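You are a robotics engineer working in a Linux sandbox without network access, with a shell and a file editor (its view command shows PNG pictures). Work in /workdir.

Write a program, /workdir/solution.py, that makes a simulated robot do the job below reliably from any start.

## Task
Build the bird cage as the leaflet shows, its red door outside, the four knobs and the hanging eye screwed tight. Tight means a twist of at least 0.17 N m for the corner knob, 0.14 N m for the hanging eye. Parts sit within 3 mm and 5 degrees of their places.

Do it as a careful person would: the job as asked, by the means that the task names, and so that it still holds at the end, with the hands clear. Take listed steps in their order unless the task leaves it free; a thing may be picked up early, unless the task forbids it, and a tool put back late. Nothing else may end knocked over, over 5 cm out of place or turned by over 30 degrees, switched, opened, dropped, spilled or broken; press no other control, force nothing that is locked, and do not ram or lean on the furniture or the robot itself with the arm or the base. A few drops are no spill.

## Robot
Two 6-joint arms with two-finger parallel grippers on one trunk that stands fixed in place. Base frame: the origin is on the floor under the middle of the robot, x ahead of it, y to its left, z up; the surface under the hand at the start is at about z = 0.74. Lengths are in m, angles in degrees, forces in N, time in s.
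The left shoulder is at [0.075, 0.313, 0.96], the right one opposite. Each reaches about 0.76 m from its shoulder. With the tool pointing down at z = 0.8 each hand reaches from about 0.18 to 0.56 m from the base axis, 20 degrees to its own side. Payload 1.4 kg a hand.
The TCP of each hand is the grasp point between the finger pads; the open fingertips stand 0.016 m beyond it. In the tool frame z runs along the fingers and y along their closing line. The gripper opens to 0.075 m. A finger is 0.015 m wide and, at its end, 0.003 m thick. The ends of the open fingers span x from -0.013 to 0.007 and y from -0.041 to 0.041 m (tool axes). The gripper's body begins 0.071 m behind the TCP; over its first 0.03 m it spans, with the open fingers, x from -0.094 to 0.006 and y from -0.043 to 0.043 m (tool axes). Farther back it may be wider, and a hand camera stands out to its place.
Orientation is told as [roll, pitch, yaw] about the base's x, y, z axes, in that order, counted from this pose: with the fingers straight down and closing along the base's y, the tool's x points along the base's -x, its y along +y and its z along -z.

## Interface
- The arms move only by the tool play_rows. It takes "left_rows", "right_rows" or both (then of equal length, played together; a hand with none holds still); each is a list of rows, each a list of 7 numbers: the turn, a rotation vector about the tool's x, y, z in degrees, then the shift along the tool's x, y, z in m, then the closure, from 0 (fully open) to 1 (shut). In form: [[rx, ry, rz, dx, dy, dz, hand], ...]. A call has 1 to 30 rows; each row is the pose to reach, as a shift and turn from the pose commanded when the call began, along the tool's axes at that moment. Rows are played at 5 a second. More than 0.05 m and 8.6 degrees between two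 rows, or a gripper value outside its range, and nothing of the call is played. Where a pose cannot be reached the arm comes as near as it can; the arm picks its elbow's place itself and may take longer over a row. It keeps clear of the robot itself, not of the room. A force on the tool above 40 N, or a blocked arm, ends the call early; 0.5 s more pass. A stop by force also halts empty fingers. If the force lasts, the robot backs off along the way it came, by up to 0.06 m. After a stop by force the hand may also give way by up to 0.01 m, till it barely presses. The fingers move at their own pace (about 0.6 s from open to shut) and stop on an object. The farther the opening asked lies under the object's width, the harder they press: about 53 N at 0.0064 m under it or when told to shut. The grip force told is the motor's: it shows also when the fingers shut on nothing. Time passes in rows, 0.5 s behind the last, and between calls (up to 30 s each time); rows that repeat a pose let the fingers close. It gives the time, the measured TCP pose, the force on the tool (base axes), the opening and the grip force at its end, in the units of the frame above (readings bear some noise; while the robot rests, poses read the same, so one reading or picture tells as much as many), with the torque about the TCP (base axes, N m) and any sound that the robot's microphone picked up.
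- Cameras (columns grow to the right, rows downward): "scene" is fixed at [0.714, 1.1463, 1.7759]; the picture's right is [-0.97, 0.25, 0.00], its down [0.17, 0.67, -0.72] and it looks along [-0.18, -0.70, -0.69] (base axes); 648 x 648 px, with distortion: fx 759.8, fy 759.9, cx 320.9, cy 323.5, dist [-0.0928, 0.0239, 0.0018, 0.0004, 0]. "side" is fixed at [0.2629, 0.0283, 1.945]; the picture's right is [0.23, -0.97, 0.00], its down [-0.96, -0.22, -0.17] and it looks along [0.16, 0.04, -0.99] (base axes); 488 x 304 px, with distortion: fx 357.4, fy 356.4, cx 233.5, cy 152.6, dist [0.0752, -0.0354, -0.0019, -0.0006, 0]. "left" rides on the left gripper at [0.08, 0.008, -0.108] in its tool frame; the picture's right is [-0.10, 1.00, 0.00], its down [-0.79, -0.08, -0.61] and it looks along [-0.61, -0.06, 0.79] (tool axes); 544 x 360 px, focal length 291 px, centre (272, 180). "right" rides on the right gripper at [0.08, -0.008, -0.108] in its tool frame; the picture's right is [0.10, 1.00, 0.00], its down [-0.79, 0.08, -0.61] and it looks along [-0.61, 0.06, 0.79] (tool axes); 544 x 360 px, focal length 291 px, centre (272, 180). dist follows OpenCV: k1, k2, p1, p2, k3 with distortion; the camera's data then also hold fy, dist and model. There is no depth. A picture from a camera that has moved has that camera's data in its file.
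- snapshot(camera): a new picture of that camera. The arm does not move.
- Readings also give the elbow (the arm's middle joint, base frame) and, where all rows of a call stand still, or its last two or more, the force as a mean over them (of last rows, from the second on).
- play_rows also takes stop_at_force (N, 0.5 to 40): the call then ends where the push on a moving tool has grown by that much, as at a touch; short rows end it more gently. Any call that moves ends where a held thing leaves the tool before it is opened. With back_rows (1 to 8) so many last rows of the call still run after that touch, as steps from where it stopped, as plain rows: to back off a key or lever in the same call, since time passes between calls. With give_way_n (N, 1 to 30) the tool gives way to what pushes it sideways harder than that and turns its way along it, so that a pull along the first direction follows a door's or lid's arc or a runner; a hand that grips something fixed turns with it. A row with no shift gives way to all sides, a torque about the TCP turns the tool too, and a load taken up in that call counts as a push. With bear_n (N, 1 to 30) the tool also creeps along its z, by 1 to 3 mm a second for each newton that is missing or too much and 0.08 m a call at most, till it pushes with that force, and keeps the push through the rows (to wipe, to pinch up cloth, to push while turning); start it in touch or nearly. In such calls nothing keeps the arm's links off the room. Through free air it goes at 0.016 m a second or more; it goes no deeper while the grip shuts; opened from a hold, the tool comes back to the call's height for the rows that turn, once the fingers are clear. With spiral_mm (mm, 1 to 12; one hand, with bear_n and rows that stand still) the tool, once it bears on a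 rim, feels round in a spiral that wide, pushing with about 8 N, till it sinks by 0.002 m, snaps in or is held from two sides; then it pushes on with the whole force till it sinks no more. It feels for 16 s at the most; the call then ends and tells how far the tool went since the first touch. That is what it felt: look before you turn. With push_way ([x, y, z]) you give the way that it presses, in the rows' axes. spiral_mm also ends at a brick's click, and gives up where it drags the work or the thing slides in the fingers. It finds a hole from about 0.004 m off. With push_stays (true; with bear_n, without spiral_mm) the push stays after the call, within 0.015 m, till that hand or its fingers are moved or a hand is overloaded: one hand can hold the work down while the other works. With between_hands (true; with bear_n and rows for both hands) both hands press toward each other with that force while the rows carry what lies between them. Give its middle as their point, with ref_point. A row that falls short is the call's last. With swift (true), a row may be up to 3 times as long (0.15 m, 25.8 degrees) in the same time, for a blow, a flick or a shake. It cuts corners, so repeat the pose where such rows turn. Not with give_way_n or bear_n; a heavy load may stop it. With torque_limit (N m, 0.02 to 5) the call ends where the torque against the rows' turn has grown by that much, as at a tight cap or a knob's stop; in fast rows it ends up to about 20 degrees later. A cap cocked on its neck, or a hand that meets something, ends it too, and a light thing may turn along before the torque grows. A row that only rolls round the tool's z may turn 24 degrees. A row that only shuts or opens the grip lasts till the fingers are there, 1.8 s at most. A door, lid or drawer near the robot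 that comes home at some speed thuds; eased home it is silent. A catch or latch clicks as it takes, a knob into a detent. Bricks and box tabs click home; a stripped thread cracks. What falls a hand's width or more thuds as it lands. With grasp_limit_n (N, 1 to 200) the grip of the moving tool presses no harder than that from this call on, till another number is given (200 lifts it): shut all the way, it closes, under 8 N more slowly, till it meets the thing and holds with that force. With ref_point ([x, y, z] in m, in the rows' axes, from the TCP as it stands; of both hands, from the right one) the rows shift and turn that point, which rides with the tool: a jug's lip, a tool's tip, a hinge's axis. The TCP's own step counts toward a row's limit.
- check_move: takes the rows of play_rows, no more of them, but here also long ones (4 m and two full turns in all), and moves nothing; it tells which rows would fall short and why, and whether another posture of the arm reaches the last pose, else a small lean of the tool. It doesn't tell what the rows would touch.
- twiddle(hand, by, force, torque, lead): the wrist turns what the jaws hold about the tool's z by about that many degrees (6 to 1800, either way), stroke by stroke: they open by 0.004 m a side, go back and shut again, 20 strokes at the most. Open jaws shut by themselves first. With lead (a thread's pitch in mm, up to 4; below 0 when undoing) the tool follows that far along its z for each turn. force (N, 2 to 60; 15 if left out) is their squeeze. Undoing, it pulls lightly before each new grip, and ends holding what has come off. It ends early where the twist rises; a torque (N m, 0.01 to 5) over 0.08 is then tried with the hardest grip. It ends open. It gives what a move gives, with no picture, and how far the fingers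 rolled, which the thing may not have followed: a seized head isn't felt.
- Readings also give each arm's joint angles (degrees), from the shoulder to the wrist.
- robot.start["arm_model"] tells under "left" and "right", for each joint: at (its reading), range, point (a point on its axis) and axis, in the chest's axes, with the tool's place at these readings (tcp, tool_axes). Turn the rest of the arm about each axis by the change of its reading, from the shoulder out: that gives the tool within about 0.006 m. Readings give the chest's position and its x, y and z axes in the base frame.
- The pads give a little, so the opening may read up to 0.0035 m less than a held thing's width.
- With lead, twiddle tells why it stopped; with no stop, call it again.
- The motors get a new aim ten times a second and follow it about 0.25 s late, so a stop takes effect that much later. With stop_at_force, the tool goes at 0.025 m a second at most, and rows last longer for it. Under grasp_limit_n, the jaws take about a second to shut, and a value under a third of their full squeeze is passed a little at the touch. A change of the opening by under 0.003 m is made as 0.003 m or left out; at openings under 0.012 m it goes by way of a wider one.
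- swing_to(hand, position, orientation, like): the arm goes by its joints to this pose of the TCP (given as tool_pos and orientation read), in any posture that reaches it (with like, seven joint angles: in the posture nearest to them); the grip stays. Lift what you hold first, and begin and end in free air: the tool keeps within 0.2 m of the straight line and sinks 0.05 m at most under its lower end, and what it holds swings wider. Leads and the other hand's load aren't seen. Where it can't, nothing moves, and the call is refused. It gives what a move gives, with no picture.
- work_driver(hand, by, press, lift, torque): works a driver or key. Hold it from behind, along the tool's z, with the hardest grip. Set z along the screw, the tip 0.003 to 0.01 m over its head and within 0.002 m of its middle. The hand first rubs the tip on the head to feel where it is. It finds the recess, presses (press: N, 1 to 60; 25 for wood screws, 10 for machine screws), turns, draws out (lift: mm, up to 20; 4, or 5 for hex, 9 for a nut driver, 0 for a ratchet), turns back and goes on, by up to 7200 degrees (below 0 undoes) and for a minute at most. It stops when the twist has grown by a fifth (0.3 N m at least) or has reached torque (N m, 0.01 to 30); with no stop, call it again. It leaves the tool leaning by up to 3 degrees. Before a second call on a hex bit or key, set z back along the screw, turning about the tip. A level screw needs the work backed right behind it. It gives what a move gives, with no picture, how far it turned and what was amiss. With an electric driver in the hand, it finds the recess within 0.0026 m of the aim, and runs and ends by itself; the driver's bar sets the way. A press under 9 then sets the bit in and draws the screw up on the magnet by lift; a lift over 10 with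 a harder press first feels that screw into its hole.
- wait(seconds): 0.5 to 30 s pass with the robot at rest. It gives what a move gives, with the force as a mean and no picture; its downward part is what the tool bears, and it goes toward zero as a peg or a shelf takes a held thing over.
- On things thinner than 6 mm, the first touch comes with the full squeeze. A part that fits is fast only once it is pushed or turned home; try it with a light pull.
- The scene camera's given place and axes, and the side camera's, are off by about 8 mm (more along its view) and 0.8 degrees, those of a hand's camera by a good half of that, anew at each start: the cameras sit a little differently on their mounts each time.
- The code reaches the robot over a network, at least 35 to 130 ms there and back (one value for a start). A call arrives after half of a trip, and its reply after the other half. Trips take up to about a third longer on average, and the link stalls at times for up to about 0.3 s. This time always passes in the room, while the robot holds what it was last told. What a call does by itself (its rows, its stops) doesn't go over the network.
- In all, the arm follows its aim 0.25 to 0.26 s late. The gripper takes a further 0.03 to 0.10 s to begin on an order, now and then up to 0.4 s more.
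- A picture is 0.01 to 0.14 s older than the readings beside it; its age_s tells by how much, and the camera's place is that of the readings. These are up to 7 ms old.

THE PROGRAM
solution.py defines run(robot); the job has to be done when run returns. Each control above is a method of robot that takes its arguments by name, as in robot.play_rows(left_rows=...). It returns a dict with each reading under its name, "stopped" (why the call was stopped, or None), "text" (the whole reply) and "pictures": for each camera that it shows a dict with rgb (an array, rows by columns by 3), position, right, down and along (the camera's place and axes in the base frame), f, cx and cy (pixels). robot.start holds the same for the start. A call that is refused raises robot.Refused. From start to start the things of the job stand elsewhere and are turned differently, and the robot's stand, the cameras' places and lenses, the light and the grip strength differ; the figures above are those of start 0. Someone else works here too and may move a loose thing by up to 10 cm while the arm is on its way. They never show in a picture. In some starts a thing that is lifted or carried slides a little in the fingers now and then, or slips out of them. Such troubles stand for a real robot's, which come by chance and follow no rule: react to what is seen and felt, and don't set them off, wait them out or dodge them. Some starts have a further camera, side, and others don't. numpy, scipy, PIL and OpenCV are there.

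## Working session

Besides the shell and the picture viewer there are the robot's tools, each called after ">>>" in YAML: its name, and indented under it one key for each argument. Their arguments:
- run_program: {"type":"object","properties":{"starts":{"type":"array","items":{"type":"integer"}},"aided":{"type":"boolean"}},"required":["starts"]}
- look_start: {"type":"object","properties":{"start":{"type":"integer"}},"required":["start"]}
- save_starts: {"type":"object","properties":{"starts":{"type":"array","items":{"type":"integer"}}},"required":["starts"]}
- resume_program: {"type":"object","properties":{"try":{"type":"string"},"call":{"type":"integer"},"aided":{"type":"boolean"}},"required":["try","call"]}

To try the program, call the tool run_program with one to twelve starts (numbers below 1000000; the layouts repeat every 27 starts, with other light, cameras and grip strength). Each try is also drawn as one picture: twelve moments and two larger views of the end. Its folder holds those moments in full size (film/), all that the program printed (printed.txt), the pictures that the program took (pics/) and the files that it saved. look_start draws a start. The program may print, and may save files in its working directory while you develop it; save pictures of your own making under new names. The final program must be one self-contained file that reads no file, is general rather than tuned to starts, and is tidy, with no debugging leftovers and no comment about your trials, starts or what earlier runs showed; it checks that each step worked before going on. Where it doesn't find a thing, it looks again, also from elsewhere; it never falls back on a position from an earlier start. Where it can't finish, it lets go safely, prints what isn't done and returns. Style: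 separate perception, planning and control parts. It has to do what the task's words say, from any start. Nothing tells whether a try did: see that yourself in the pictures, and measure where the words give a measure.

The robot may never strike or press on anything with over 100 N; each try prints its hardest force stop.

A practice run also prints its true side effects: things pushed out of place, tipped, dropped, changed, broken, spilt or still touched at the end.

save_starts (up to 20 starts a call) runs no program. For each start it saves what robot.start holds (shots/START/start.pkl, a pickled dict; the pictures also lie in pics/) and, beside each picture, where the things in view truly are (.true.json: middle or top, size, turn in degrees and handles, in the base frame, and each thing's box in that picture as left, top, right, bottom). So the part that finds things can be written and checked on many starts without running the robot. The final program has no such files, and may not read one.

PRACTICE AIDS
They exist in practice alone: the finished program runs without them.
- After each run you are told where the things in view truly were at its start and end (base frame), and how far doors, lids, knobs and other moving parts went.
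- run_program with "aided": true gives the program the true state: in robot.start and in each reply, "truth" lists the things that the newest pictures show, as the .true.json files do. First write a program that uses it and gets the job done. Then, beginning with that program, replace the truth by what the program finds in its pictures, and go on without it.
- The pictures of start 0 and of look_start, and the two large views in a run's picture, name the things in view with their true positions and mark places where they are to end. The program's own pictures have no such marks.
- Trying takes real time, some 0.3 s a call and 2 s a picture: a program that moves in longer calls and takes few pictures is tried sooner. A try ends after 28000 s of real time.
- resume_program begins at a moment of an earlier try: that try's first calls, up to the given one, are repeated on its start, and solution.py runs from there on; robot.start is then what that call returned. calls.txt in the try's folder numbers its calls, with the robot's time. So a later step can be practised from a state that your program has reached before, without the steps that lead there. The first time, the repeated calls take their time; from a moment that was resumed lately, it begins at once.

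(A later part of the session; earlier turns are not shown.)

```bash
cd /workdir; cat src/i_ctrl.py; cat src/e_kit.py; cat dev/harness.py dev/x2.py dev/build.sh
```

```text
# ---------------------------------------------------------------------------- control

FRICTION_LAG = np.array([0.22, 0.5, 0.4, 0.25, 0.33, 0.28]) * DEG


class Trouble(Exception):
    """A step did not go as it should."""


def eased(count):
    """Shares of a way for so many rows, starting and ending slowly."""
    share = np.arange(1, count + 1) / count
    return share * share * (3 - 2 * share)


class Rig:
    """Drives the robot's arms to true joint angles, and keeps the world's tools up to date."""

    def __init__(self, robot, world):
        self.robot, self.world = robot, world
        self.nominal = {hand: Kinematics(hand) for hand in HANDS}
        self.aim, self.anchored, self.heading = {}, {}, {hand: np.zeros(6) for hand in HANDS}
        self.closure = {hand: 1 - robot.start[f"{hand}_opening"] / FULL_OPENING for hand in HANDS}
        self.note(robot.start)

    def note(self, reply, moved=None, way=()):
        self.reply = {name: value for name, value in reply.items() if name != "pictures"}
        for hand, tool in self.world.tools.items():
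            R = Rotation.from_euler("xyz", reply[f"{hand}_orientation"], degrees=True).as_matrix() @ TOOL_DOWN
            reading = self.nominal[hand].inverse(pose(reply[f"{hand}_tool_pos"], R))
            if np.isnan(reading).any():
                reading = np.delete(reply[f"{hand}_joint angles"], 2) * DEG
            tool.read(reading, reply[f"{hand}_opening"], way if hand == moved else ())

    def snapshot(self, camera):
        return self.world.take(camera, self.robot.snapshot(camera=camera)["pictures"][camera])

    def anchor(self, hand):
        """Makes the pose that is commanded a known one: that at which the hand stands."""
        self.aim[hand], self.anchored[hand] = self.world.tools[hand].reading, True
        T = self.nominal[hand].forward(self.aim[hand])
        angles = Rotation.from_matrix(T[:3, :3] @ TOOL_DOWN).as_euler("xyz", degrees=True)
        try:
            self.note(self.robot.swing_to(hand=hand, position=T[:3, 3].tolist(), orientation=angles.tolist()))
        except self.robot.Refused:
            pass

    def send(self, hand, aims, way=(), **options):
        """Plays one call of rows through joint readings; tells why it was stopped, if it was."""
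        steps = inv(self.nominal[hand].forward(self.aim[hand])) @ self.nominal[hand].forward(np.array(aims))
        rows = [[*(rotvec(step[:3, :3]) / DEG).tolist(), *step[:3, 3].tolist(), float(self.closure[hand])] for step in steps]
        reply = self.robot.play_rows(**{f"{hand}_rows": rows}, **options)
        self.note(reply, hand, way)
        astray = reply["stopped"] or any("out of reach" in name for name in reply)
        self.aim[hand] = self.world.tools[hand].reading if astray else aims[-1]
        self.anchored[hand] &= not astray
        return reply["stopped"]

    def follow(self, hand, q, trim=0.0, **options):
        """Goes through rows of true joint angles, leading each joint by its friction's lag."""
        tool = self.world.tools[hand]
        if np.isnan(q).any():
            raise Trouble(f"the {hand} arm cannot reach")
        headings, lashes = [self.heading[hand]], [tool.lash]
        for step in np.diff(np.vstack([tool.joints(), q]), axis=0):
            headings.append(np.clip(headings[-1] + step / (0.2 * DEG), -1, 1))
            lashes.append(np.clip(lashes[-1] + step / (0.3 * DEG), -1, 1))
        readings = tool.readings_at(q, np.array(lashes[1:]))
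        aims = np.clip(readings + FRICTION_LAG * headings[1:] + trim, LIMITS[:, 0] + 0.2 * DEG, LIMITS[:, 1] - 0.2 * DEG)
        for first in range(0, len(q), 30):
            stopped = self.send(hand, aims[first:first + 30], readings[first:first + 30], **options)
            if stopped:
                self.heading[hand] = np.zeros(6)
                return stopped
        self.heading[hand] = headings[-1]
        lag(hand, aims, tool.reading, headings, tool, self.world.held(hand))
        return None

    def rows(self, hand, corners, pace):
        """Joint angles for rows along straight legs in joint space, at about pace metres a row."""
        arm, rows = self.world.tools[hand].arm, []
        for a, b in zip(corners, corners[1:]):
            poses = arm.forward(np.linspace(a, b, 9))
            steps = np.array([gap(U, T) for T, U in zip(poses, poses[1:])])
            length = 8 * max(np.linalg.norm(steps[:, :3], axis=1).max(), 0.3 * np.linalg.norm(steps[:, 3:], axis=1).max())
            rows.append(a + (b - a) * eased(int(1.5 * length / pace) + 2)[:, None])
        return np.vstack(rows)

    def line(self, hand, start, end, pace):
        """Joint angles for rows along a straight line of the tool."""
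        step = gap(end, start)
        length = max(np.linalg.norm(step[:3]), 0.3 * np.linalg.norm(step[3:]))
        poses = [nudge(start, step * share) for share in eased(int(1.5 * length / pace) + 3)]
        return self.world.tools[hand].arm.inverse(np.array(poses))

    def move(self, hand, q, trim=0.0):
        stopped = self.follow(hand, q, trim)
        if stopped:
            raise Trouble(f"the {hand} arm was stopped: {stopped}")

    def travel(self, hand, corners):
        """Goes along a path through free air."""
        tool = self.world.tools[hand]
        if not self.anchored[hand] or np.abs(self.aim[hand] - tool.reading).max() > 2 * DEG and not self.world.held(hand):
            log("ANCHOR", hand, (self.aim[hand] - tool.reading) / DEG)
            self.anchor(hand)
        self.move(hand, self.rows(hand, corners, 0.036))

    def glide(self, hand, end, pace=0.012, trim=0.0):
        """Moves the tool straight to a pose."""
        self.move(hand, self.line(hand, self.world.tools[hand].pose(), end, pace), trim)

    def swoop(self, hand, top, hover, end, trim):
        """Comes straight from one pose through a second to a third, each joint moving, so that its lag repeats."""
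        arm = self.world.tools[hand].arm
        q, stroke = self.line(hand, top, end, 0.006), arm.inverse(hover) - arm.inverse(top)
        way = np.where(stroke > -0.3 * DEG, 1, -1)
        share = np.linalg.norm(arm.forward(q)[:, :3, 3] - top[:3, 3], axis=1) / np.linalg.norm(gap(hover, top)[:3])
        q -= np.outer(np.maximum(1 - share / 0.8, 0), way * np.maximum(2.2 * FRICTION_LAG + 0.2 * DEG - way * stroke, 0))
        back = self.line(hand, self.world.tools[hand].pose(), arm.forward(q[0]), 0.014)
        self.move(hand, np.vstack([back, q[:1], q]), trim)

    def miss(self, hand, T):
        """By how much the joints fall short of those for the pose T."""
        tool = self.world.tools[hand]
        return tool.arm.inverse(T) - tool.joints()

    def open(self, hand, opening):
        self.closure[hand] = float(np.clip(1 - opening / FULL_OPENING, 0, 1))
        if abs(self.world.tools[hand].opening - opening) > 0.001:
            self.send(hand, [self.aim[hand]] * 2, grasp_limit_n=200)

    def shut(self, hand, force):
        """Shuts the fingers, and gives the opening at which they stop."""
        self.closure[hand] = 1.0
        self.send(hand, [self.aim[hand]] * (3 if force > 50 else 6), grasp_limit_n=200 if force > 50 else force)
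        return self.world.tools[hand].opening


# ---------------------------------------------------------------------------- geometry: the kit

PAIR = (-1, 1)
QUADRANTS = tuple(itertools.product(PAIR, PAIR))


def base_shape():
    shape = Shape().box((-115, 115), (-85, 85), (0, 14), WOOD)
    for k in PAIR:
        shape.box((-90, 90), (60 * k, 80 * k), (14, 22.4), WOOD).box((90 * k, 110 * k), (-60, 60), (14, 22.4), WOOD)
    for k, j in QUADRANTS:
        shape.tube((100 * k, 70 * j, 14), (100 * k, 70 * j, 196), 2, BRASS, rims=False)
    return shape


def tray_shape():
    shape = Shape().box((-86, 86), (-56, 56), (0, 3.8), GREEN)
    for k in PAIR:
        shape.box((-89, 89), (56 * k, 59 * k), (0, 15.6), GREEN).box((86 * k, 89 * k), (-56, 56), (0, 15.6), GREEN)
        shape.tube((28 * k, 22 * k, 3.8), (28 * k, 22 * k, 26), 9.25, GREEN, 6.4)
        shape.tube((60 * k, -31 * k, 3.8), (60 * k, -31 * k, 11.4), 19.7, GREEN, 17.1)
    return shape


def cup_shape():
    return Shape().tube((0, 0, 0), (0, 0, 30), 16, YELLOW, 14).tube((0, 0, 0), (0, 0, 2), 14, YELLOW, edges=False)


def perch_shape():
    return Shape().tube((0, 0, 0), (0, 0, 73), 4.8, CANE).tube((-30, 0, 73), (30, 0, 73), 6, CANE)


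def post_shape():
    shape = Shape().box((-6.6, 6.6), (-6.6, 6.6), (0, 160), DARK)
    for k, j in QUADRANTS:
        shape.box((3.7 * k, 10 * k), (3.7 * j, 10 * j), (0, 160), DARK)
    return shape


def bar_places(count):
    return (np.arange(count) - (count - 1) / 2) * 12.05


def panel_shape(half, bars, gateway=0.0):
    shape, inner = Shape(), half - 8.2
    for k in PAIR:
        shape.box((inner * k, half * k), (-3, 3), (0, 151), WOOD)
    for z in ((0, 10.7), (74.6, 79.3), (137.9, 151)):
        shape.box((-inner, inner), (-3, 3), z, WOOD)
    for x in bar_places(bars):
        shape.tube((x, 0, 79.3 if abs(x) < gateway else 10.7), (x, 0, 137.9), 1.4, CANE, rims=False, edges=False)
    return shape


def doorway_shape():
    shape = panel_shape(93, 13, 30)
    for k in PAIR:
        shape.box((21 * k, 32 * k), (-3, 3), (10.7, 74.6), WOOD, edges=False)
        shape.box((22 * k, 32 * k), (-13, -3), (0, 62), WOOD, edges=False)
    return shape


def door_shape():
    shape = Shape().box((-18, 18), (-2, 2), (0, 8), RED).box((-18, 18), (-2, 2), (50, 66), RED)
    for k in PAIR:
        shape.box((18 * k, 26 * k), (-2, 2), (0, 66), RED)
    for x in (-9, 0, 9):
        shape.tube((x, 0, 8), (x, 0, 50), 1.4, CANE, rims=False, edges=False)
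    return shape.box((-7, 7), (-22, -2), (52, 66), RED)


def roof_shape():
    shape = Shape().box((-51.2, 51.2), (-7.6, 7.6), (36.7, 52.5), WOOD).tube((0, 0, 52.5), (0, 0, 63), 2.4, BRASS, rims=False)
    for k in PAIR:
        shape.box((-115, 115), (58 * k, 85 * k), (0, 7.1), WOOD).box((88 * k, 115 * k), (-58, 58), (0, 7.1), WOOD)
        for share in np.linspace(-1, 1, 13):
            shape.tube((81 * share, 60 * k, 7), (48 * share, 6 * k, 38), 1.4, CANE, rims=False, edges=False)
        for share in np.linspace(-1, 1, 8):
            shape.tube((90 * k, 48 * share, 7), (50 * k, 5 * share, 38), 1.4, CANE, rims=False, edges=False)
    for k, j in QUADRANTS:
        shape.tube((100 * k, 70 * j, 7.1), (100 * k, 70 * j, 7.15), 3, HOLE)
    return shape


def knob_shape():
    shape = Shape().tube((0, 0, 0), (0, 0, 16), 11, DARK).tube((0, 0, 16), (0, 0, 21), 5, DARK, edges=False)
    return shape.ball((0, 0, 24), 5, DARK)


def eye_shape():
    shape, angles = Shape().tube((0, 0, 0), (0, 0, 12), 10, BRASS), np.arange(17) * math.pi / 8
    ring = np.stack([14 * np.sin(angles), 0 * angles, 26 + 14 * np.cos(angles)], 1)
    for a, b in zip(ring, ring[1:]):
        shape.tube(a, b, 2.2, BRASS, rims=False)
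    return shape


def rack_shape():
    """The rack, seen from the long panel's slot."""
    shape = Shape().box((-290.6, 30), (-110.3, 185.8), (0, 8), PINE)
    for (x, half), (k, j) in itertools.product(((0, 93), (-60, 93), (-120, 63), (-180, 63)), QUADRANTS):
        shape.box((x + 3.7 * j, x + 10.5 * j), ((half - 9.5) * k, (half + 2) * k), (8, 48), PINE)
    for x in (-120, -200):
        shape.tube((x, 148, 8), (x, 148, 24.3), 12.2, PINE, 6.4)
    for y in (85, 28.3, -28.3, -85):
        shape.tube((-250, y, 8), (-250, y, 48), 2, BRASS, edges=False)
    for y in (124.5, 157.7):
        shape.box((-11, 5), (y - 5, y + 5), (8, 26), PINE, edges=False)
    return shape


def table_shape():
    return Shape().box((-350, 350), (-600, 600), (-25, 0), TABLE)


def leaflet_shape():
    return Shape().box((0, 306), (-211, 211), (-1, 0), PAPER, rot_y(-60 * DEG))


def pinch(centre, across, width, cost=0.0, force=53, gaps=(30, 12), flat=True):
    """A place to hold a part: where the pads meet it (mm), their closing line, and the gaps to come in with."""
    return np.array(centre, float) * MM, unit(across), width * MM, cost, force, np.array(gaps) * MM, flat


def around(count):
    return [(math.cos(a), math.sin(a), 0) for a in np.arange(count) * math.pi / count]


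def panel_pinches(half, bars):
    rails = [pinch((x, 0, 144), EY, 6, abs(x) / 60, gaps=(24, 14)) for x in np.linspace(12 - half, half - 12, 7)]
    stiles = [pinch(((half - 5) * k, 0, z), EY, 6, 1.5, gaps=(24, 14)) for k in PAIR for z in (130, 77)]
    span = 3 if bars % 2 else 4
    return rails + stiles + [pinch((0, 0, z), EX, 12.05 * (span - 1) + 2.8, 2.0, 30, (5,), False) for z in (122, 104)]


class Grasp:
    """The tool's pose in a part's frame, with the pinch that it makes."""

    def __init__(self, tool, hold, opening, cost):
        self.tool, self.opening, self.cost = tool, min(opening, FULL_OPENING), cost
        self.centre, self.across, self.width, _, self.force, _, self.flat = self.hold = hold


Hold = collections.namedtuple("Hold", "hand grasp")


class Kind:
    """A sort of part: its shape, its symmetry, the ways it can lie and the ways to hold it."""

    def __init__(self, shape, folds=1, ups=(EZ,), stands=0, pinches=()):
        self.shape, self.pinches = shape.done(), pinches
        self.twins = [pose(R=rot_z(2 * math.pi * k / folds)) for k in range(folds)]
        self.middle = (shape.lo + shape.hi) / 2
        self.radius = np.linalg.norm(shape.hi - shape.lo) / 2
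        self.points, self.normals, self.materials, self.area = shape.skin(1500, np.random.default_rng(0))
        self.rests = [self.resting(align(up, EZ)) for up in ups]
        self.stands = self.rests[:stands]

    def resting(self, R):
        """The pose in which the part, turned by R, lies on the plane z = 0 with its middle over the origin."""
        return pose(-(R @ self.middle) * (1, 1, 0) - (self.points @ R[2]).min() * EZ, R)

    def balls(self):
        return self.shape.cover(min(0.015, self.radius / 2.5))

    def grasps(self):
        """Every pinch from every side from which the hand gets at it without touching the part."""
        hand, found = Kinematics("left"), []
        for hold in self.pinches:
            centre, across, width, cost, _, gaps, _ = hold
            palm = hand.balls[hand.link == 6]
            balls = np.vstack([hand.fingers(width + gaps[-1]), hand.fingers(width + 0.004), palm + (0, 0, 0, 0.004),
                               palm * (1, -1, 1, 1) + (0, 0, 0, 0.004)])
            for angle, flip, depth in itertools.product(np.arange(24) * 15 * DEG, PAIR, (0.0, 0.005, 0.010)):
                tool = pose(centre, align(EY, across * flip) @ rot_y(angle)) @ pose(-depth * EZ)
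                if (self.shape.distance(apply(tool, balls[:, :3])) > balls[:, 3]).all():
                    found += [Grasp(tool, hold, width + slack, cost + 30 * abs(depth - 0.003) + 0.3 * (slack < gaps[0]))
                              for slack in gaps]
        return found

    def nearest_twin(self, T, other):
        """Of the poses that look the same as T, the one that is turned least from another."""
        return max((T @ twin for twin in self.twins), key=lambda U: np.trace(U[:3, :3].T @ other[:3, :3]))


FLAT = (EY, -EY)
KINDS = {
    "table": Kind(table_shape()),
    "leaflet": Kind(leaflet_shape()),
    "rack": Kind(rack_shape()),
    "base": Kind(base_shape(), 2, stands=1, pinches=[
        pinch((100 * k, 70 * j, z), across, 4, 2 * (1 - abs(unit((100 * k, 70 * j, 0)) @ across)), flat=False, gaps=(26,))
        for k, j in QUADRANTS for z in (70, 110) for across in around(8)]),
    "tray": Kind(tray_shape(), 2, stands=1, pinches=[
        pinch((28 * k, 22 * k, 19), across, 18.5, flat=False, gaps=(22,)) for k in PAIR for across in around(12)]),
    "cup": Kind(cup_shape(), 24, (EZ, EX, -EZ), 1, [pinch((0, 0, 21), across, 32, 0, 18, (26, 12), False)
                                                   for across in around(12)]),
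    "perch": Kind(perch_shape(), 2, (EZ, *FLAT), pinches=[
        pinch((0, 0, 73), EY, 12, gaps=(24, 12)), pinch((0, 0, 73), EX, 60, 0.3, gaps=(15,))] + [
        pinch((0, 0, 52), across, 9.6, 0.6, flat=False, gaps=(24, 12)) for across in around(6)]),
    "post": Kind(post_shape(), 4, (EZ, EX), pinches=[
        pinch((0, 0, z), across, 20, abs(z - 125) / 100, gaps=(26, 14)) for z in (80, 105, 125, 145) for across in (EX, EY)] + [
        pinch((0, 0, z), (1, k, 0), 28.3, 0.5 + abs(z - 125) / 100, flat=False, gaps=(22, 12)) for z in (80, 105, 125, 145) for k in PAIR]),
    "short": Kind(panel_shape(63, 8), 2, (EZ, EY), pinches=panel_pinches(63, 8)),
    "long": Kind(panel_shape(93, 13), 2, (EZ, EY), pinches=panel_pinches(93, 13)),
    "doorway": Kind(doorway_shape(), 1, (EZ, EY, (0, -1, 0.1)), pinches=panel_pinches(93, 13)),
    "door": Kind(door_shape(), 1, ((0, math.sin(69 * DEG), math.cos(69 * DEG)), -EY), 1, [
        pinch((0, -14, 59), EX, 14, gaps=(22, 12))] + [pinch((0, 0, z), EX, 52, 0.4, 35, (20, 12)) for z in (14, 33, 56)] + [
        pinch((x, 0, z), EY, 4, 0.8, gaps=(20,)) for x, z in ((0, 5), (-21, 33), (21, 33), (-18, 58), (18, 58))]),
    "roof": Kind(roof_shape(), 2, stands=1, pinches=[pinch((x, 0, 47), EY, 15.2, abs(x) / 60, gaps=(20,)) for x in (-24, 0, 24)] + [
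        pinch((0, 0, 60.5), across, 4.8, 2.0, flat=False, gaps=(20,)) for across in around(6)]),
    "knob": Kind(knob_shape(), 24, (EZ, EX), 2, [pinch((0, 0, 9), across, 21.5, flat=False, gaps=(24, 12))
                                                     for across in around(12)]),
    "eye": Kind(eye_shape(), 2, (EZ, (0, 1, -0.2)), 2, [
        pinch((0, 0, 7), across, 19.5, flat=False, gaps=(24, 12)) for across in around(12)] + [
        pinch((0, 0, 27), EY, 4.4, 0.3, gaps=(22,)), pinch((0, 0, 26), EX, 32.4, 0.8, flat=False, gaps=(22, 12))]),
}


def slot(x, y, z, yaw=0):
    return flat_pose(x * MM, y * MM, yaw * DEG, z * MM)


# Where the rack keeps its parts.
SLOTS = {"long": slot(0, 0, 8, -90), "doorway": slot(-60, 0, 8, -90), "short 1": slot(-180, 0, 8, -90), "short 2": slot(-120, 0, 8, -90),
         "perch 1": slot(-200, 148, 8, -90), "perch 2": slot(-120, 148, 8, -90), "post 1": slot(-250, -85, 8),
         "post 2": slot(-250, -28.3, 8), "post 3": slot(-250, 28.3, 8), "post 4": slot(-250, 85, 8)}
FULL_RACK = Kind(functools.reduce(lambda shape, name: shape.include(KINDS[name.split()[0]].shape, SLOTS[name]), SLOTS, rack_shape()))
# Where the parts belong: in the base's frame, with the doorway on its -y side.
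SEATS = {"tray": [slot(0, 0, 14)], "cup": [slot(60 * k, -31 * k, 17.8) for k in PAIR],
         "perch": [slot(28 * k, 22 * k, 17.8, 90) for k in PAIR], "post": [slot(100 * k, 70 * j, 14) for k, j in QUADRANTS],
         "short": [slot(100 * k, 0, 22.4, 90) for k in PAIR], "long": [slot(0, 70, 22.4)], "doorway": [slot(0, -70, 22.4)],
         "door": [slot(0, -75.5, 30.4)], "roof": [slot(0, 0, 174)], "eye": [slot(0, 0, 226.5)],
         "knob": [slot(100 * k, 70 * j, 181.1) for k, j in QUADRANTS]}
# How far above its seat a part first meets what guides it there, in mm.
MOUTHS = {"tray": 8.4, "cup": 7.6, "perch": 22.2, "post": 182, "short": 151.6, "long": 151.6, "doorway": 151.6, "door": 54,
          "roof": 22, "knob": 14.9, "eye": 10.5}
# The table's block with the walls behind it, in the table's frame; the robot's stand; all that may stand on the table.
SURROUNDS = (Shape().box((-350, 350), (-600, 600), (-700, -25), TABLE).box((350, 450), (-900, 900), (-700, 900), TABLE)
             .box((-900, 450), (-700, -600), (-700, 900), TABLE).done())
STAND = Shape().box((-130, 150), (-460, 460), (0, 895), BLACK).tube((-50, 0, 0), (-50, 0, 1900), 50, BLACK).done()
UNSEEN = Shape().box((240, 1000), (-900, 900), (0, 945), TABLE).box((700, 1000), (-900, 900), (0, 1030), TABLE).done()
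"""dev harness: logs calls and pictures, checkpoints the worker's state"""
import pickle,time,os,io,cv2,numpy as np,traceback
import cage
from cage import *
np.set_printoptions(precision=2,suppress=True,linewidth=220)
class Pk(pickle.Pickler):
    def persistent_id(s,o):
        if isinstance(o,Kind): return [k for k,v in KINDS.items() if v is o][0]
        if isinstance(o,Bot): return 'robot'
class Un(pickle.Unpickler):
    def persistent_load(s,k): return s.robot if k=='robot' else KINDS[k]
def dump(o,f):
    with open(f,'wb') as h: Pk(h).dump(o)
def undump(f,robot=None):
    u=Un(open(f,'rb')); u.robot=robot; return u.load()
def overlay(w,pic,k=1,only=None,cam=None):
    th=w.known(); im=(255*(pic.rgb/255.)**.8).astype('uint8'); im[pic.sight<50]=im[pic.sight<50]*(.85,.85,1)
    im=cv2.resize(im,None,fx=k,fy=k,interpolation=cv2.INTER_CUBIC)
    idx=[i for i,t in enumerate(th) if only is None or t.name in only]
    if idx:
      M=Marks(pic,[(t.kind.shape,inv(pic.place)@t.pose()) for t in th],idx)
      if len(M.pixel):
        M.search(3,2); ok=(M.fits/(1+M.offsets**2)**2).max(1)
        for p,n,o in zip(M.pixel,M.normal,ok):
          q=(p+.5)*k-.5; t=n[::-1]*(1,-1)*k*.6
          cv2.line(im,tuple(((q-t)*16).astype(int)),tuple(((q+t)*16).astype(int)),(0,255,255) if o>.2 else (255,0,255),1,cv2.LINE_AA,4)
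    return im
class Bot:
    def __init__(s,robot,n=0): s.r=robot; s.start=robot.start; s.Refused=robot.Refused; s.n=n; s.f=open('trace.txt','w'); s.clock=0; s.t0=time.time()
    def __getattr__(s,name):
        def call(**k):
            s.n+=1
            try: r=getattr(s.r,name)(**k)
            except s.Refused as e: log('REFUSED',name,str(e)[:300]); raise
            s.last=r; s.clock=r.get('clock',s.clock)
            if r.get('stopped'): log('STOPPED',r['stopped'][:200])
            for key in r:
                if 'reach' in key or 'sound' in key or 'heard' in key: log('NOTE',key,str(r[key])[:200])
            s.f.write(f"#{s.n} {name} { {a:(len(b) if 'rows' in a else b) for a,b in k.items()} }\n{r.get('text','') if name!='snapshot' else ''}\n"); s.f.flush()
            return r
        return call
RAW=True; BOT=None; LOG=None
def log(*a):
    print(f'[{BOT.n}]',*a,file=LOG,flush=True)
def mm(g): return '['+' '.join(f'{v:.1f}' for v in g[:3]*1e3)+' | '+' '.join(f'{v:.1f}' for v in g[3:]/DEG)+']'
def begin(robot,n=0,states=False):
    global BOT,LOG
    BOT=Bot(robot,n); LOG=open('log.txt','w'); os.makedirs('ov',exist_ok=True); os.makedirs('ck',exist_ok=True); cage.log=log; cage.mm=mm; cage.checkpoint=checkpoint; cage.lag=lag; cage.show=show
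    old=World.observe
    def observe(self,picture,only=None):
        if states:
            dump((self,dict(rgb=picture.rgb,f=picture.f,centre=picture.centre,name=picture.name,sight=picture.sight.astype('f2')),only),f'ov/{BOT.n:04d}.pkl')
        r=old(self,picture,only)
        cv2.imwrite(f'ov/{BOT.n:04d}_{picture.name}.jpg',overlay(self,picture)[...,::-1],[1,92])
        if RAW: cv2.imwrite(f'ov/{BOT.n:04d}_{picture.name}.png',picture.rgb[...,::-1])
        print(f'    see {BOT.n} {picture.name}',' '.join(f"{t.name.replace(' ','')}:{v:.2f}" for t,v in r.items()),file=LOG,flush=True)
        return r
    World.observe=observe
    def init(self,*a):
        Exception.__init__(self,*a); import inspect
        w=next((f.frame.f_locals['self'] for f in inspect.stack(0) if isinstance(f.frame.f_locals.get('self'),Worker)),None)
        if w: dump(w,f'ck/T{BOT.n}.pkl')
    Trouble.__init__=init
    return BOT
def checkpoint(w,tag=''):
    dump(w,f'ck/{BOT.n}.pkl'); log('CHECKPOINT',tag,f'{BOT.clock:.0f}s {time.time()-BOT.t0:.0f}r')
def restore(robot,run,n,**k):
    b=begin(robot,n,**k); w=undump(f'/workdir/runs/{run}/ck/{n}.pkl',b)
    if not hasattr(w.planner,'reserved'): w.planner.reserved=[]
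    if not hasattr(w.rig,'anchored'): w.rig.anchored={h:False for h in HANDS}
    return w
def show(legs):
    if not legs: return 'NONE'
    o=[]
    for h,s in legs:
        T=s.pose@h.grasp.tool; o.append(f"{h.hand[0]}{(h.grasp.centre*1e3).round().astype(int).tolist()}p{math.degrees(math.acos(-T[2,2])):.0f}>{s.kind}".replace(' ',''))
    return ' '.join(o)

def lag(hand,aims,reading,headings,tool,held):
    with open('lag.pkl','ab') as f: pickle.dump(dict(n=BOT.n,hand=hand,aims=aims,reading=reading,heading=headings[-1],weight=tool.arm.weight(tool.joints()),held=held and held.name,com=held and apply(held.local,held.kind.middle),q=tool.joints()),f)
def run(robot):
    w=restore(robot,'017_start12',176)
    try:
        for n in ('perch 1','perch 2','post 1','post 2','post 3','post 4'):
            w.persist(w.fit,w.things[n],w.free_seats(n.split()[0])[:1]); checkpoint(w,n)
    except Exception: log(traceback.format_exc())
#!/bin/bash
# usage: build.sh experiment.py  -> dev solution.py
cd /workdir; cat src/*.py > dev/cage.py
(echo "import sys,os; os.environ['OMP_NUM_THREADS']='1'; os.environ['OPENBLAS_NUM_THREADS']='1'; sys.path.insert(0,'/workdir/dev')"; echo "import harness; from harness import *"; cat dev/$1) > solution.py
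cd dev; python -c "import cage"
```

```bash
cd /workdir; cat src/h_plan.py
```

```text
# ---------------------------------------------------------------------------- planning

SWEEP = np.array([0.45, 0.45, 0.35, 0.25, 0.2, 0.12])  # how far the hand goes per radian of each joint
MARGIN, STANDOFF, FAR = 0.014, 0.05, 0.05
NO_LOAD = np.zeros((0, 4))


def other(hand):
    return HANDS[hand == "left"]


def travel(a, b):
    return np.linalg.norm((a - b) * SWEEP, axis=-1)


def carried(kind, T):
    """The balls that enclose a part at the pose T."""
    return np.column_stack([apply(T, kind.balls[:, :3]), kind.balls[:, 3]])


def backed(tool, distance):
    return tool @ pose(-distance * EZ)


def line(start, end, count):
    """Poses that go evenly from one to another."""
    return np.array([nudge(start, gap(end, start) * share) for share in np.linspace(0, 1, count)])


class Space:
    """The solids, and the balls of an arm, that something has to keep clear of."""

    def __init__(self, placed, centres=np.zeros((0, 3)), radii=np.zeros(0)):
        self.placed, self.centres, self.radii = placed, centres, radii
        corners = np.array([apply(T, (s.lo + s.hi + CORNERS * (s.hi - s.lo)) / 2) for s, T in placed]).reshape(-1, 8, 3)
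        self.lo, self.hi, self.into = corners.min(1), corners.max(1), [inv(T) for _, T in placed]

    def gaps(self, centres, radii, far=FAR):
        """For each row of balls the least gap, as far as it is under the given distance."""
        points, radii = centres.reshape(-1, 3), np.tile(radii, len(centres))
        least, reach = np.full(len(points), far), radii[:, None] + far
        lo, hi = points - reach, points + reach
        for i in np.flatnonzero(((self.lo < hi.max(0)) & (self.hi > lo.min(0))).all(1)):
            near = np.flatnonzero(((lo < self.hi[i]) & (hi > self.lo[i])).all(1))
            if len(near):
                least[near] = np.minimum(least[near], self.placed[i][0].distance(apply(self.into[i], points[near])) - radii[near])
        if len(self.centres):
            near = np.flatnonzero(((lo < self.centres.max(0) + 0.05) & (hi > self.centres.min(0) - 0.05)).all(1))
            least[near] = np.minimum(least[near], (cdist(points[near], self.centres) - self.radii).min(1) - radii[near])
        return least.reshape(len(centres), -1).min(1)

    def clearance(self, arm, q, opening, load=NO_LOAD, far=FAR, own=True):
        """For rows of joint angles, how far an arm and its load are from the rest and from each other."""
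        centres, radii = arm.body(q, opening, load)
        links, hand = np.flatnonzero(arm.link < 3), np.r_[len(arm.link) - 9, len(radii) - len(load):len(radii):5]
        apart = np.linalg.norm(centres[:, links, None] - centres[:, None, hand], axis=3) - radii[links, None] - radii[hand]
        return np.minimum(self.gaps(centres, radii, far), apart.min((1, 2)) if own else far)


Site = collections.namedtuple("Site", "pose lift kind")  # a place for a part, and how far above it the part is free


class Planner:
    """Finds free paths, and chains of holds that take a part from where it is to where it should be."""

    def __init__(self, world):
        self.world, self.rng, self.surveyed, self.reserved = world, np.random.default_rng(2), False, []

    def space(self, without=(), arm=None, poses=None):
        """All that is known but some things, and with one of the arms, as it stands or at given joint angles."""
        placed = [(thing.kind.shape, thing.pose()) for thing in self.world.known() if thing not in without
                  and (not isinstance(thing.parent, Tool) or thing.parent.hand == arm)]
        placed.append((STAND, np.eye(4)))
        if self.world.things["table"].known:
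            placed.append((SURROUNDS, self.world.things["table"].pose()))
        if not self.surveyed:
            placed.append((UNSEEN, np.eye(4)))
        if arm is None:
            return Space(placed)
        tool = self.world.tools[arm]
        centres, radii = tool.arm.body(tool.joints() if poses is None else poses, tool.opening)
        return Space(placed, centres.reshape(-1, 3), np.tile(radii * 1.15, len(centres)))

    def load(self, hand):
        thing = self.world.held(hand)
        return carried(thing.kind, thing.local) if thing else NO_LOAD

    def effort(self, hand, q):
        """A cost that grows toward the joints' limits and is infinite beyond them."""
        room = joint_room(q - self.world.tools[hand].errors[0]) / DEG
        stretch = np.maximum(q[..., 1] - 25 * DEG, 0) / (50 * DEG)
        return np.where(room > 3, 1.5 * np.exp(-(np.maximum(room, 3) - 3) / 5) + stretch, np.inf)

    def path(self, hand, goal):
        """Joint angles between which the arm can go straight to get to the goal, or None."""
        tool, space, load = self.world.tools[hand], self.space(arm=other(hand)), self.load(hand)
        ends = np.array([tool.joints(), goal])
        tight = space.clearance(tool.arm, ends, tool.opening, load)
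        wanted = MARGIN + (0.012 if len(load) > 100 else 0)

        def free(a, b):
            q = np.linspace(a, b, int(travel(a, b) / 0.012) + 2)
            need = np.minimum(wanted, (tight - 0.002 + 0.2 * travel(q[:, None], ends)).min(1))
            return all((space.clearance(tool.arm, q[k::4], tool.opening, load, wanted + MM) >= need[k::4]).all()
                       for k in (2, 0, 1, 3) if k < len(q))

        if free(*ends):
            return ends
        for count in (60, 250, 700):
            nodes = np.vstack([ends, self.waypoints(hand, ends, count)])
            fine = np.concatenate([space.clearance(tool.arm, part, tool.opening, load) for part in np.array_split(nodes, 12)])
            nodes = nodes[(fine > np.minimum(wanted, tight.max())) | (np.arange(len(nodes)) < 2)]
            costs, sound = travel(nodes[:, None], nodes) + 0.03, set()
            for _ in range(count * 2):
                way = shortest(costs, 0, 1)
                if way is None:
                    break
                legs = sorted(zip(way, way[1:]), key=lambda leg: min(leg) > 1)
                bad = next((leg for leg in legs if leg not in sound and not (free(*nodes[list(leg)]) and not sound.add(leg))), None)
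                if bad is None:
                    return nodes[way]
                costs[bad] = costs[bad[::-1]] = np.inf
        return None

    def waypoints(self, hand, ends, count):
        """Joint angles to try a path through: above and round its ends, and scattered between them."""
        arm = self.world.tools[hand].arm
        steps = [(0, 0, z) for z in (0.03, 0.06, 0.1, 0.15)] + [(-0.05, 0, 0.02), (0, 0.06, 0.02), (0, -0.06, 0.02)]
        near = [shifted(T, step) for T in arm.forward(ends) for step in steps]
        near += [backed(T, distance) for T in arm.forward(ends) for distance in (0.04, 0.09)]
        between = ends[0] + (ends[1] - ends[0]) * self.rng.choice((0, 0.2, 0.4, 0.6, 0.8, 1), (count, 1))
        between += self.rng.uniform(0.1, 1, (count, 1)) * (self.rng.normal(size=(count, 6)) * (15, 12, 14, 16, 14, 18)
                                                           + (0, -16, 2, -14, 0, 0)) * DEG
        nodes = np.vstack([arm.inverse(np.array(near)), between])
        return nodes[np.isfinite(self.effort(hand, nodes))]

    def site(self, thing, T, least=0.03):
        """A site at the pose T, with the lift that frees the part from what stands round it."""
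        balls, lifts = carried(thing.kind, T), np.arange(least, 0.24, 0.01)
        gaps = self.space([thing]).gaps(balls[:, :3] + lifts[:, None, None] * EZ, balls[:, 3], 0.018)
        return Site(T, lifts[gaps.argmax()], "seat")

    def reach(self, hand, grasps, sites):
        """The cost of each grasp at each site, as far as the joints and the table allow it."""
        arm = self.world.tools[hand].arm
        tools = np.array([site.pose for site in sites]) @ np.array([grasp.tool for grasp in grasps])[:, None]
        lifts = np.broadcast_to([site.lift for site in sites], tools.shape[:2])
        balls = np.vstack([arm.balls[arm.link == 6], arm.finger[:2]])
        lowest = (tools[..., 2, :3] @ balls[:, :3].T - balls[:, 3]).min(-1) + tools[..., 2, 3]
        cost = np.where(lowest > TABLE_Z, 0.0, np.inf)
        for back, up in ((0, 0), (0, 1), (STANDOFF, 0)):
            open_ = np.isfinite(cost)
            poses = backed(tools[open_], back)
            poses[:, 2, 3] += up * lifts[open_]
            cost[open_] = np.maximum(cost[open_], self.effort(hand, arm.inverse(poses)))
        return cost

    def access(self, space, hold, site):
        """A cost for the tightness of going to a grasp at a site and lifting from it; infinite where it touches."""
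        arm, grasp = self.world.tools[hold.hand].arm, hold.grasp
        tool = site.pose @ grasp.tool
        near = space.clearance(arm, arm.inverse(line(tool, backed(tool, STANDOFF), 4)), grasp.opening, far=0.015).min()
        if near > 0.002 and site.lift:
            q = arm.inverse(line(tool, shifted(tool, site.lift * EZ), int(site.lift / 0.025) + 2)[1:])
            near = min(near, space.clearance(arm, q, grasp.width, far=0.015).min())
        return 1.5 * math.exp(-(near - 0.002) / 0.004) if near > 0.002 else math.inf

    def passing(self, space, giver, taker, site):
        """Whether one hand can take a part from the other at a site."""
        for mover, still in ((taker, giver), (giver, taker)):
            arm = self.world.tools[still.hand].arm
            centres, radii = arm.body(arm.inverse(site.pose @ still.grasp.tool), still.grasp.width)
            if self.access(Space(space.placed, centres[0], radii * 1.1 + 0.002), mover, site) == math.inf:
                return False
        return True

    def choices(self, thing, sites, hands):
        """All holds that reach one of the sites, with their costs there."""
        holds, costs = [], []
        for hand in hands:
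            cost = self.reach(hand, thing.kind.grasps, sites) + np.array([grasp.cost for grasp in thing.kind.grasps])[:, None]
            chosen = np.flatnonzero(np.isfinite(cost).any(1))
            holds += [Hold(hand, thing.kind.grasps[i]) for i in chosen]
            costs.append(cost[chosen])
        return holds, np.vstack(costs)

    def table(self, holds, sites):
        """The cost of each hold at each site."""
        cost = np.empty((len(holds), len(sites)))
        for hand in {hold.hand for hold in holds} if sites else ():
            rows = [i for i, hold in enumerate(holds) if hold.hand == hand]
            cost[rows] = self.reach(hand, [holds[i].grasp for i in rows], sites)
        return cost

    def route(self, thing, goals, hands=HANDS, liking=None):
        """The cost of a way for a thing to one of the goal sites, and its legs: each a hold and the site it leads to."""
        space, start = self.space([thing]), self.site(thing, thing.pose())
        access = functools.cache(lambda hold, k: self.access(space, hold, goals[k] if k >= 0 else start) if k >= 0 or not held else 0)
        held = isinstance(thing.parent, Tool)
        firsts, first_costs = ([self.world.hold(thing)], np.zeros((1, 1))) if held else self.choices(thing, [start], hands)

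        def at_goals(holds):
            return self.table(holds, goals) + (liking(holds, goals) if liking and holds else 0)

        totals, best = first_costs + at_goals(firsts), (math.inf, None)
        for i, k in zip(*np.unravel_index(np.argsort(totals, axis=None), totals.shape)):
            if totals[i, k] >= best[0] - 0.2 or access.cache_info().currsize > 900:
                break
            if access(firsts[i], -1) < math.inf:
                best = min(best, (totals[i, k] + access(firsts[i], -1) + access(firsts[i], k), [(firsts[i], goals[k])]),
                           key=lambda option: option[0])
        if best[0] < 6:
            return best
        lasts = self.choices(thing, goals, hands)[0]
        last_costs = at_goals(lasts) + np.array([hold.grasp.cost for hold in lasts]).reshape(-1, 1)
        entries = self.usable(firsts, first_costs, lambda hold, k: access(hold, -1))
        exits = self.usable(lasts, last_costs, access)
        return min(best, self.relay(thing, space, entries, exits, goals, hands), key=lambda option: option[0])

    def usable(self, holds, costs, access):
        """A varied choice of the holds that are free at a site: for each its cost and that site's number."""
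        found, tries = {}, collections.Counter()
        order = np.argsort(costs + self.rng.uniform(0, 2.5, costs.shape), axis=None)
        for i, k in zip(*np.unravel_index(order[:np.isfinite(costs).sum()], costs.shape)):
            hold = holds[i]
            if hold not in found and tries[hold.hand] < 400:
                tries[hold.hand] += 1
                if access(hold, k) < math.inf:
                    found[hold] = (costs[i, k] + access(hold, k), k)
                    tries[hold.hand] += 6
        return found

    def relay(self, thing, space, entries, exits, goals, hands):
        """The cheapest chain of holds from an entry to an exit, changing on the table or between the hands."""
        if not entries or not exits:
            return math.inf, None
        grasps = thing.kind.grasps
        spare = [Hold(hand, grasps[i]) for hand in hands for i in self.rng.permutation(len(grasps))[:90]]
        holds = list(dict.fromkeys([*entries, *exits, *spare]))
        rests, airs = self.resting_sites(thing), self.air_sites(thing, space) if len(hands) == 2 and thing.kind.radius < 0.15 else []
        at_rest, in_air = self.table(holds, rests), self.table(holds, airs)
        apart, n = self.hands_apart(holds), len(holds)
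        own = np.array([hold.grasp.cost for hold in holds])
        costs = np.full((n + 2, n + 2), np.inf)
        costs[n, :n] = [entries.get(hold, (np.inf,))[0] + 0.01 for hold in holds]
        costs[:n, n + 1] = [exits.get(hold, (np.inf,))[0] - hold.grasp.cost + 0.01 for hold in holds]
        free = functools.cache(lambda i, k: self.access(space, holds[i], rests[k]) < 1.2)
        by_table, by_air = soft_least(at_rest) + 3, soft_least(in_air) + apart + 3.5
        for _ in range(300):
            costs[:n, :n] = np.minimum(by_table, by_air) + own
            way, legs = shortest(costs, n, n + 1), []
            if way is None:
                break
            for i, j in zip(way[1:-2], way[2:-1]):
                links, table, sites = (by_table, at_rest, rests) if by_table[i, j] < by_air[i, j] else (by_air, in_air, airs)
                both = table[i] + table[j]
                site = next((sites[k] for k in np.argsort(both)[:min(6, np.isfinite(both).sum())] if (
                    free(i, k) and free(j, k) if sites is rests else self.passing(space, holds[i], holds[j], sites[k]))), None)
                if site is None:
                    links[i, j] = np.inf
                    costs[n, i] += 0.1
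                    costs[j, n + 1] += 0.1
                    break
                legs.append((holds[i], site))
            else:
                last = holds[way[-2]]
                return costs[way[:-1], way[1:]].sum(), legs + [(last, goals[exits[last][1]])]
        return math.inf, None

    def hands_apart(self, holds):
        """For each pair of holds a cost for the nearness of the hands; infinite for the same hand or where they meet."""
        arm = self.world.tools["left"].arm
        shapes = [np.vstack([arm.balls[arm.link == 6], arm.fingers(hold.grasp.opening)[::2]]) for hold in holds]
        centres = np.array([apply(hold.grasp.tool, balls[:, :3]) for hold, balls in zip(holds, shapes)])
        radii, left = shapes[0][:, 3], np.array([hold.hand == "left" for hold in holds])
        cost = np.full((len(holds), len(holds)), np.inf)
        for i in np.flatnonzero(left) if not left.all() else ():
            gaps = (cdist(centres[~left].reshape(-1, 3), centres[i]) - radii).min(1).reshape(-1, len(radii)) - radii
            cost[i, ~left] = cost[~left, i] = np.where(gaps.min(1) > 0.005, 3 * np.exp(-gaps.min(1) / 0.008), np.inf)
        return cost

    def resting_sites(self, thing, count=400):
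        """Free places on the table where the thing can be set down."""
        kind, table = thing.kind, self.world.things["table"]
        if not kind.stands:
            return []
        space = Space(self.space([thing, table]).placed + (self.reserved if kind is not KINDS["base"] else []))
        places = self.rng.uniform((0.28, -0.5, -math.pi), (0.64, 0.62, math.pi), (3000, 3))
        poses = np.array([flat_pose(*place) @ kind.stands[self.rng.integers(len(kind.stands))] for place in places])
        balls = kind.balls[np.linspace(0, len(kind.balls) - 1, 40).astype(int)]
        centres = balls[:, :3] @ poses[:, :3, :3].transpose(0, 2, 1) + poses[:, None, :3, 3]
        inside = (np.abs(apply(inv(table.pose()), centres)) < table.kind.shape.hi - 0.025)[..., :2].all((1, 2))
        centres[..., 2] = np.maximum(centres[..., 2], TABLE_Z + 0.012)
        clear = space.gaps(centres[inside], balls[:, 3] * 0, 0.031) > 0.03
        return [Site(T, 0.04, "table") for T in poses[inside][clear][:count]]

    def air_sites(self, thing, space, count=700):
        """Free places in the air, between the arms, for a handover."""
        kind, sites = thing.kind, []
        upright = Rotation.from_rotvec(self.rng.normal(size=(count // 2, 3)) * 0.3) * Rotation.from_euler(
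            "z", self.rng.uniform(0, 2 * math.pi, count // 2))
        for R in np.concatenate([upright.as_matrix(), Rotation.random(count, self.rng).as_matrix()]):
            middle = self.rng.uniform((0.33, -0.12, 0.88), (0.55, 0.12, 1.15))
            if space.gaps(middle[None, None], np.array([kind.radius]))[0] > 0.03:
                sites.append(Site(pose(middle - R @ kind.middle, R), 0.0, "air"))
        return sites

    def views(self, hand, target, distances, space, count=1500):
        """Joint angles, the nearest first, at which a hand's camera has a free sight of a point."""
        tool, mount = self.world.tools[hand], self.world.cameras[hand].local
        heading, dip, roll, distance = self.rng.uniform((-2.6, 0.15, -1.0, distances[0]), (2.6, 1.5, 1.0, distances[1]), (count, 4)).T
        R = turns(2, heading - math.pi / 2) @ turns(0, -math.pi / 2 - dip) @ turns(2, roll)
        cameras = np.tile(np.eye(4), (count, 1, 1))
        cameras[:, :3, :3], cameras[:, :3, 3] = R @ rot_x(-15 * DEG), target - R[:, :, 2] * distance[:, None]
        q = tool.arm.inverse(cameras @ inv(mount))
        cost = self.effort(hand, q) * 0.3 + np.nan_to_num(travel(q, tool.joints()))
        order = np.argsort(cost)[:min(np.isfinite(cost).sum(), 300)]
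        if len(order):
            order = order[space.clearance(tool.arm, q[order], tool.opening, self.load(hand)) > 0.025]
        return q[order], cameras[order]


def soft_least(costs):
    """For each pair of rows, about the least sum of their costs in one column."""
    odds = np.exp(-3 * costs).astype(np.float32)
    with np.errstate(divide="ignore"):
        return np.maximum(-np.log(odds @ odds.T).astype(float) / 3 + 1, 0)


def shortest(costs, start, end):
    """The nodes on the cheapest way through a table of costs, or None."""
    distances, before = csgraph.dijkstra(np.where(np.isfinite(costs), costs, 0), indices=start, return_predecessors=True)
    way = [end]
    while np.isfinite(distances[end]) and way[0] != start:
        way.insert(0, before[way[0]])
    return way if np.isfinite(distances[end]) else None
```

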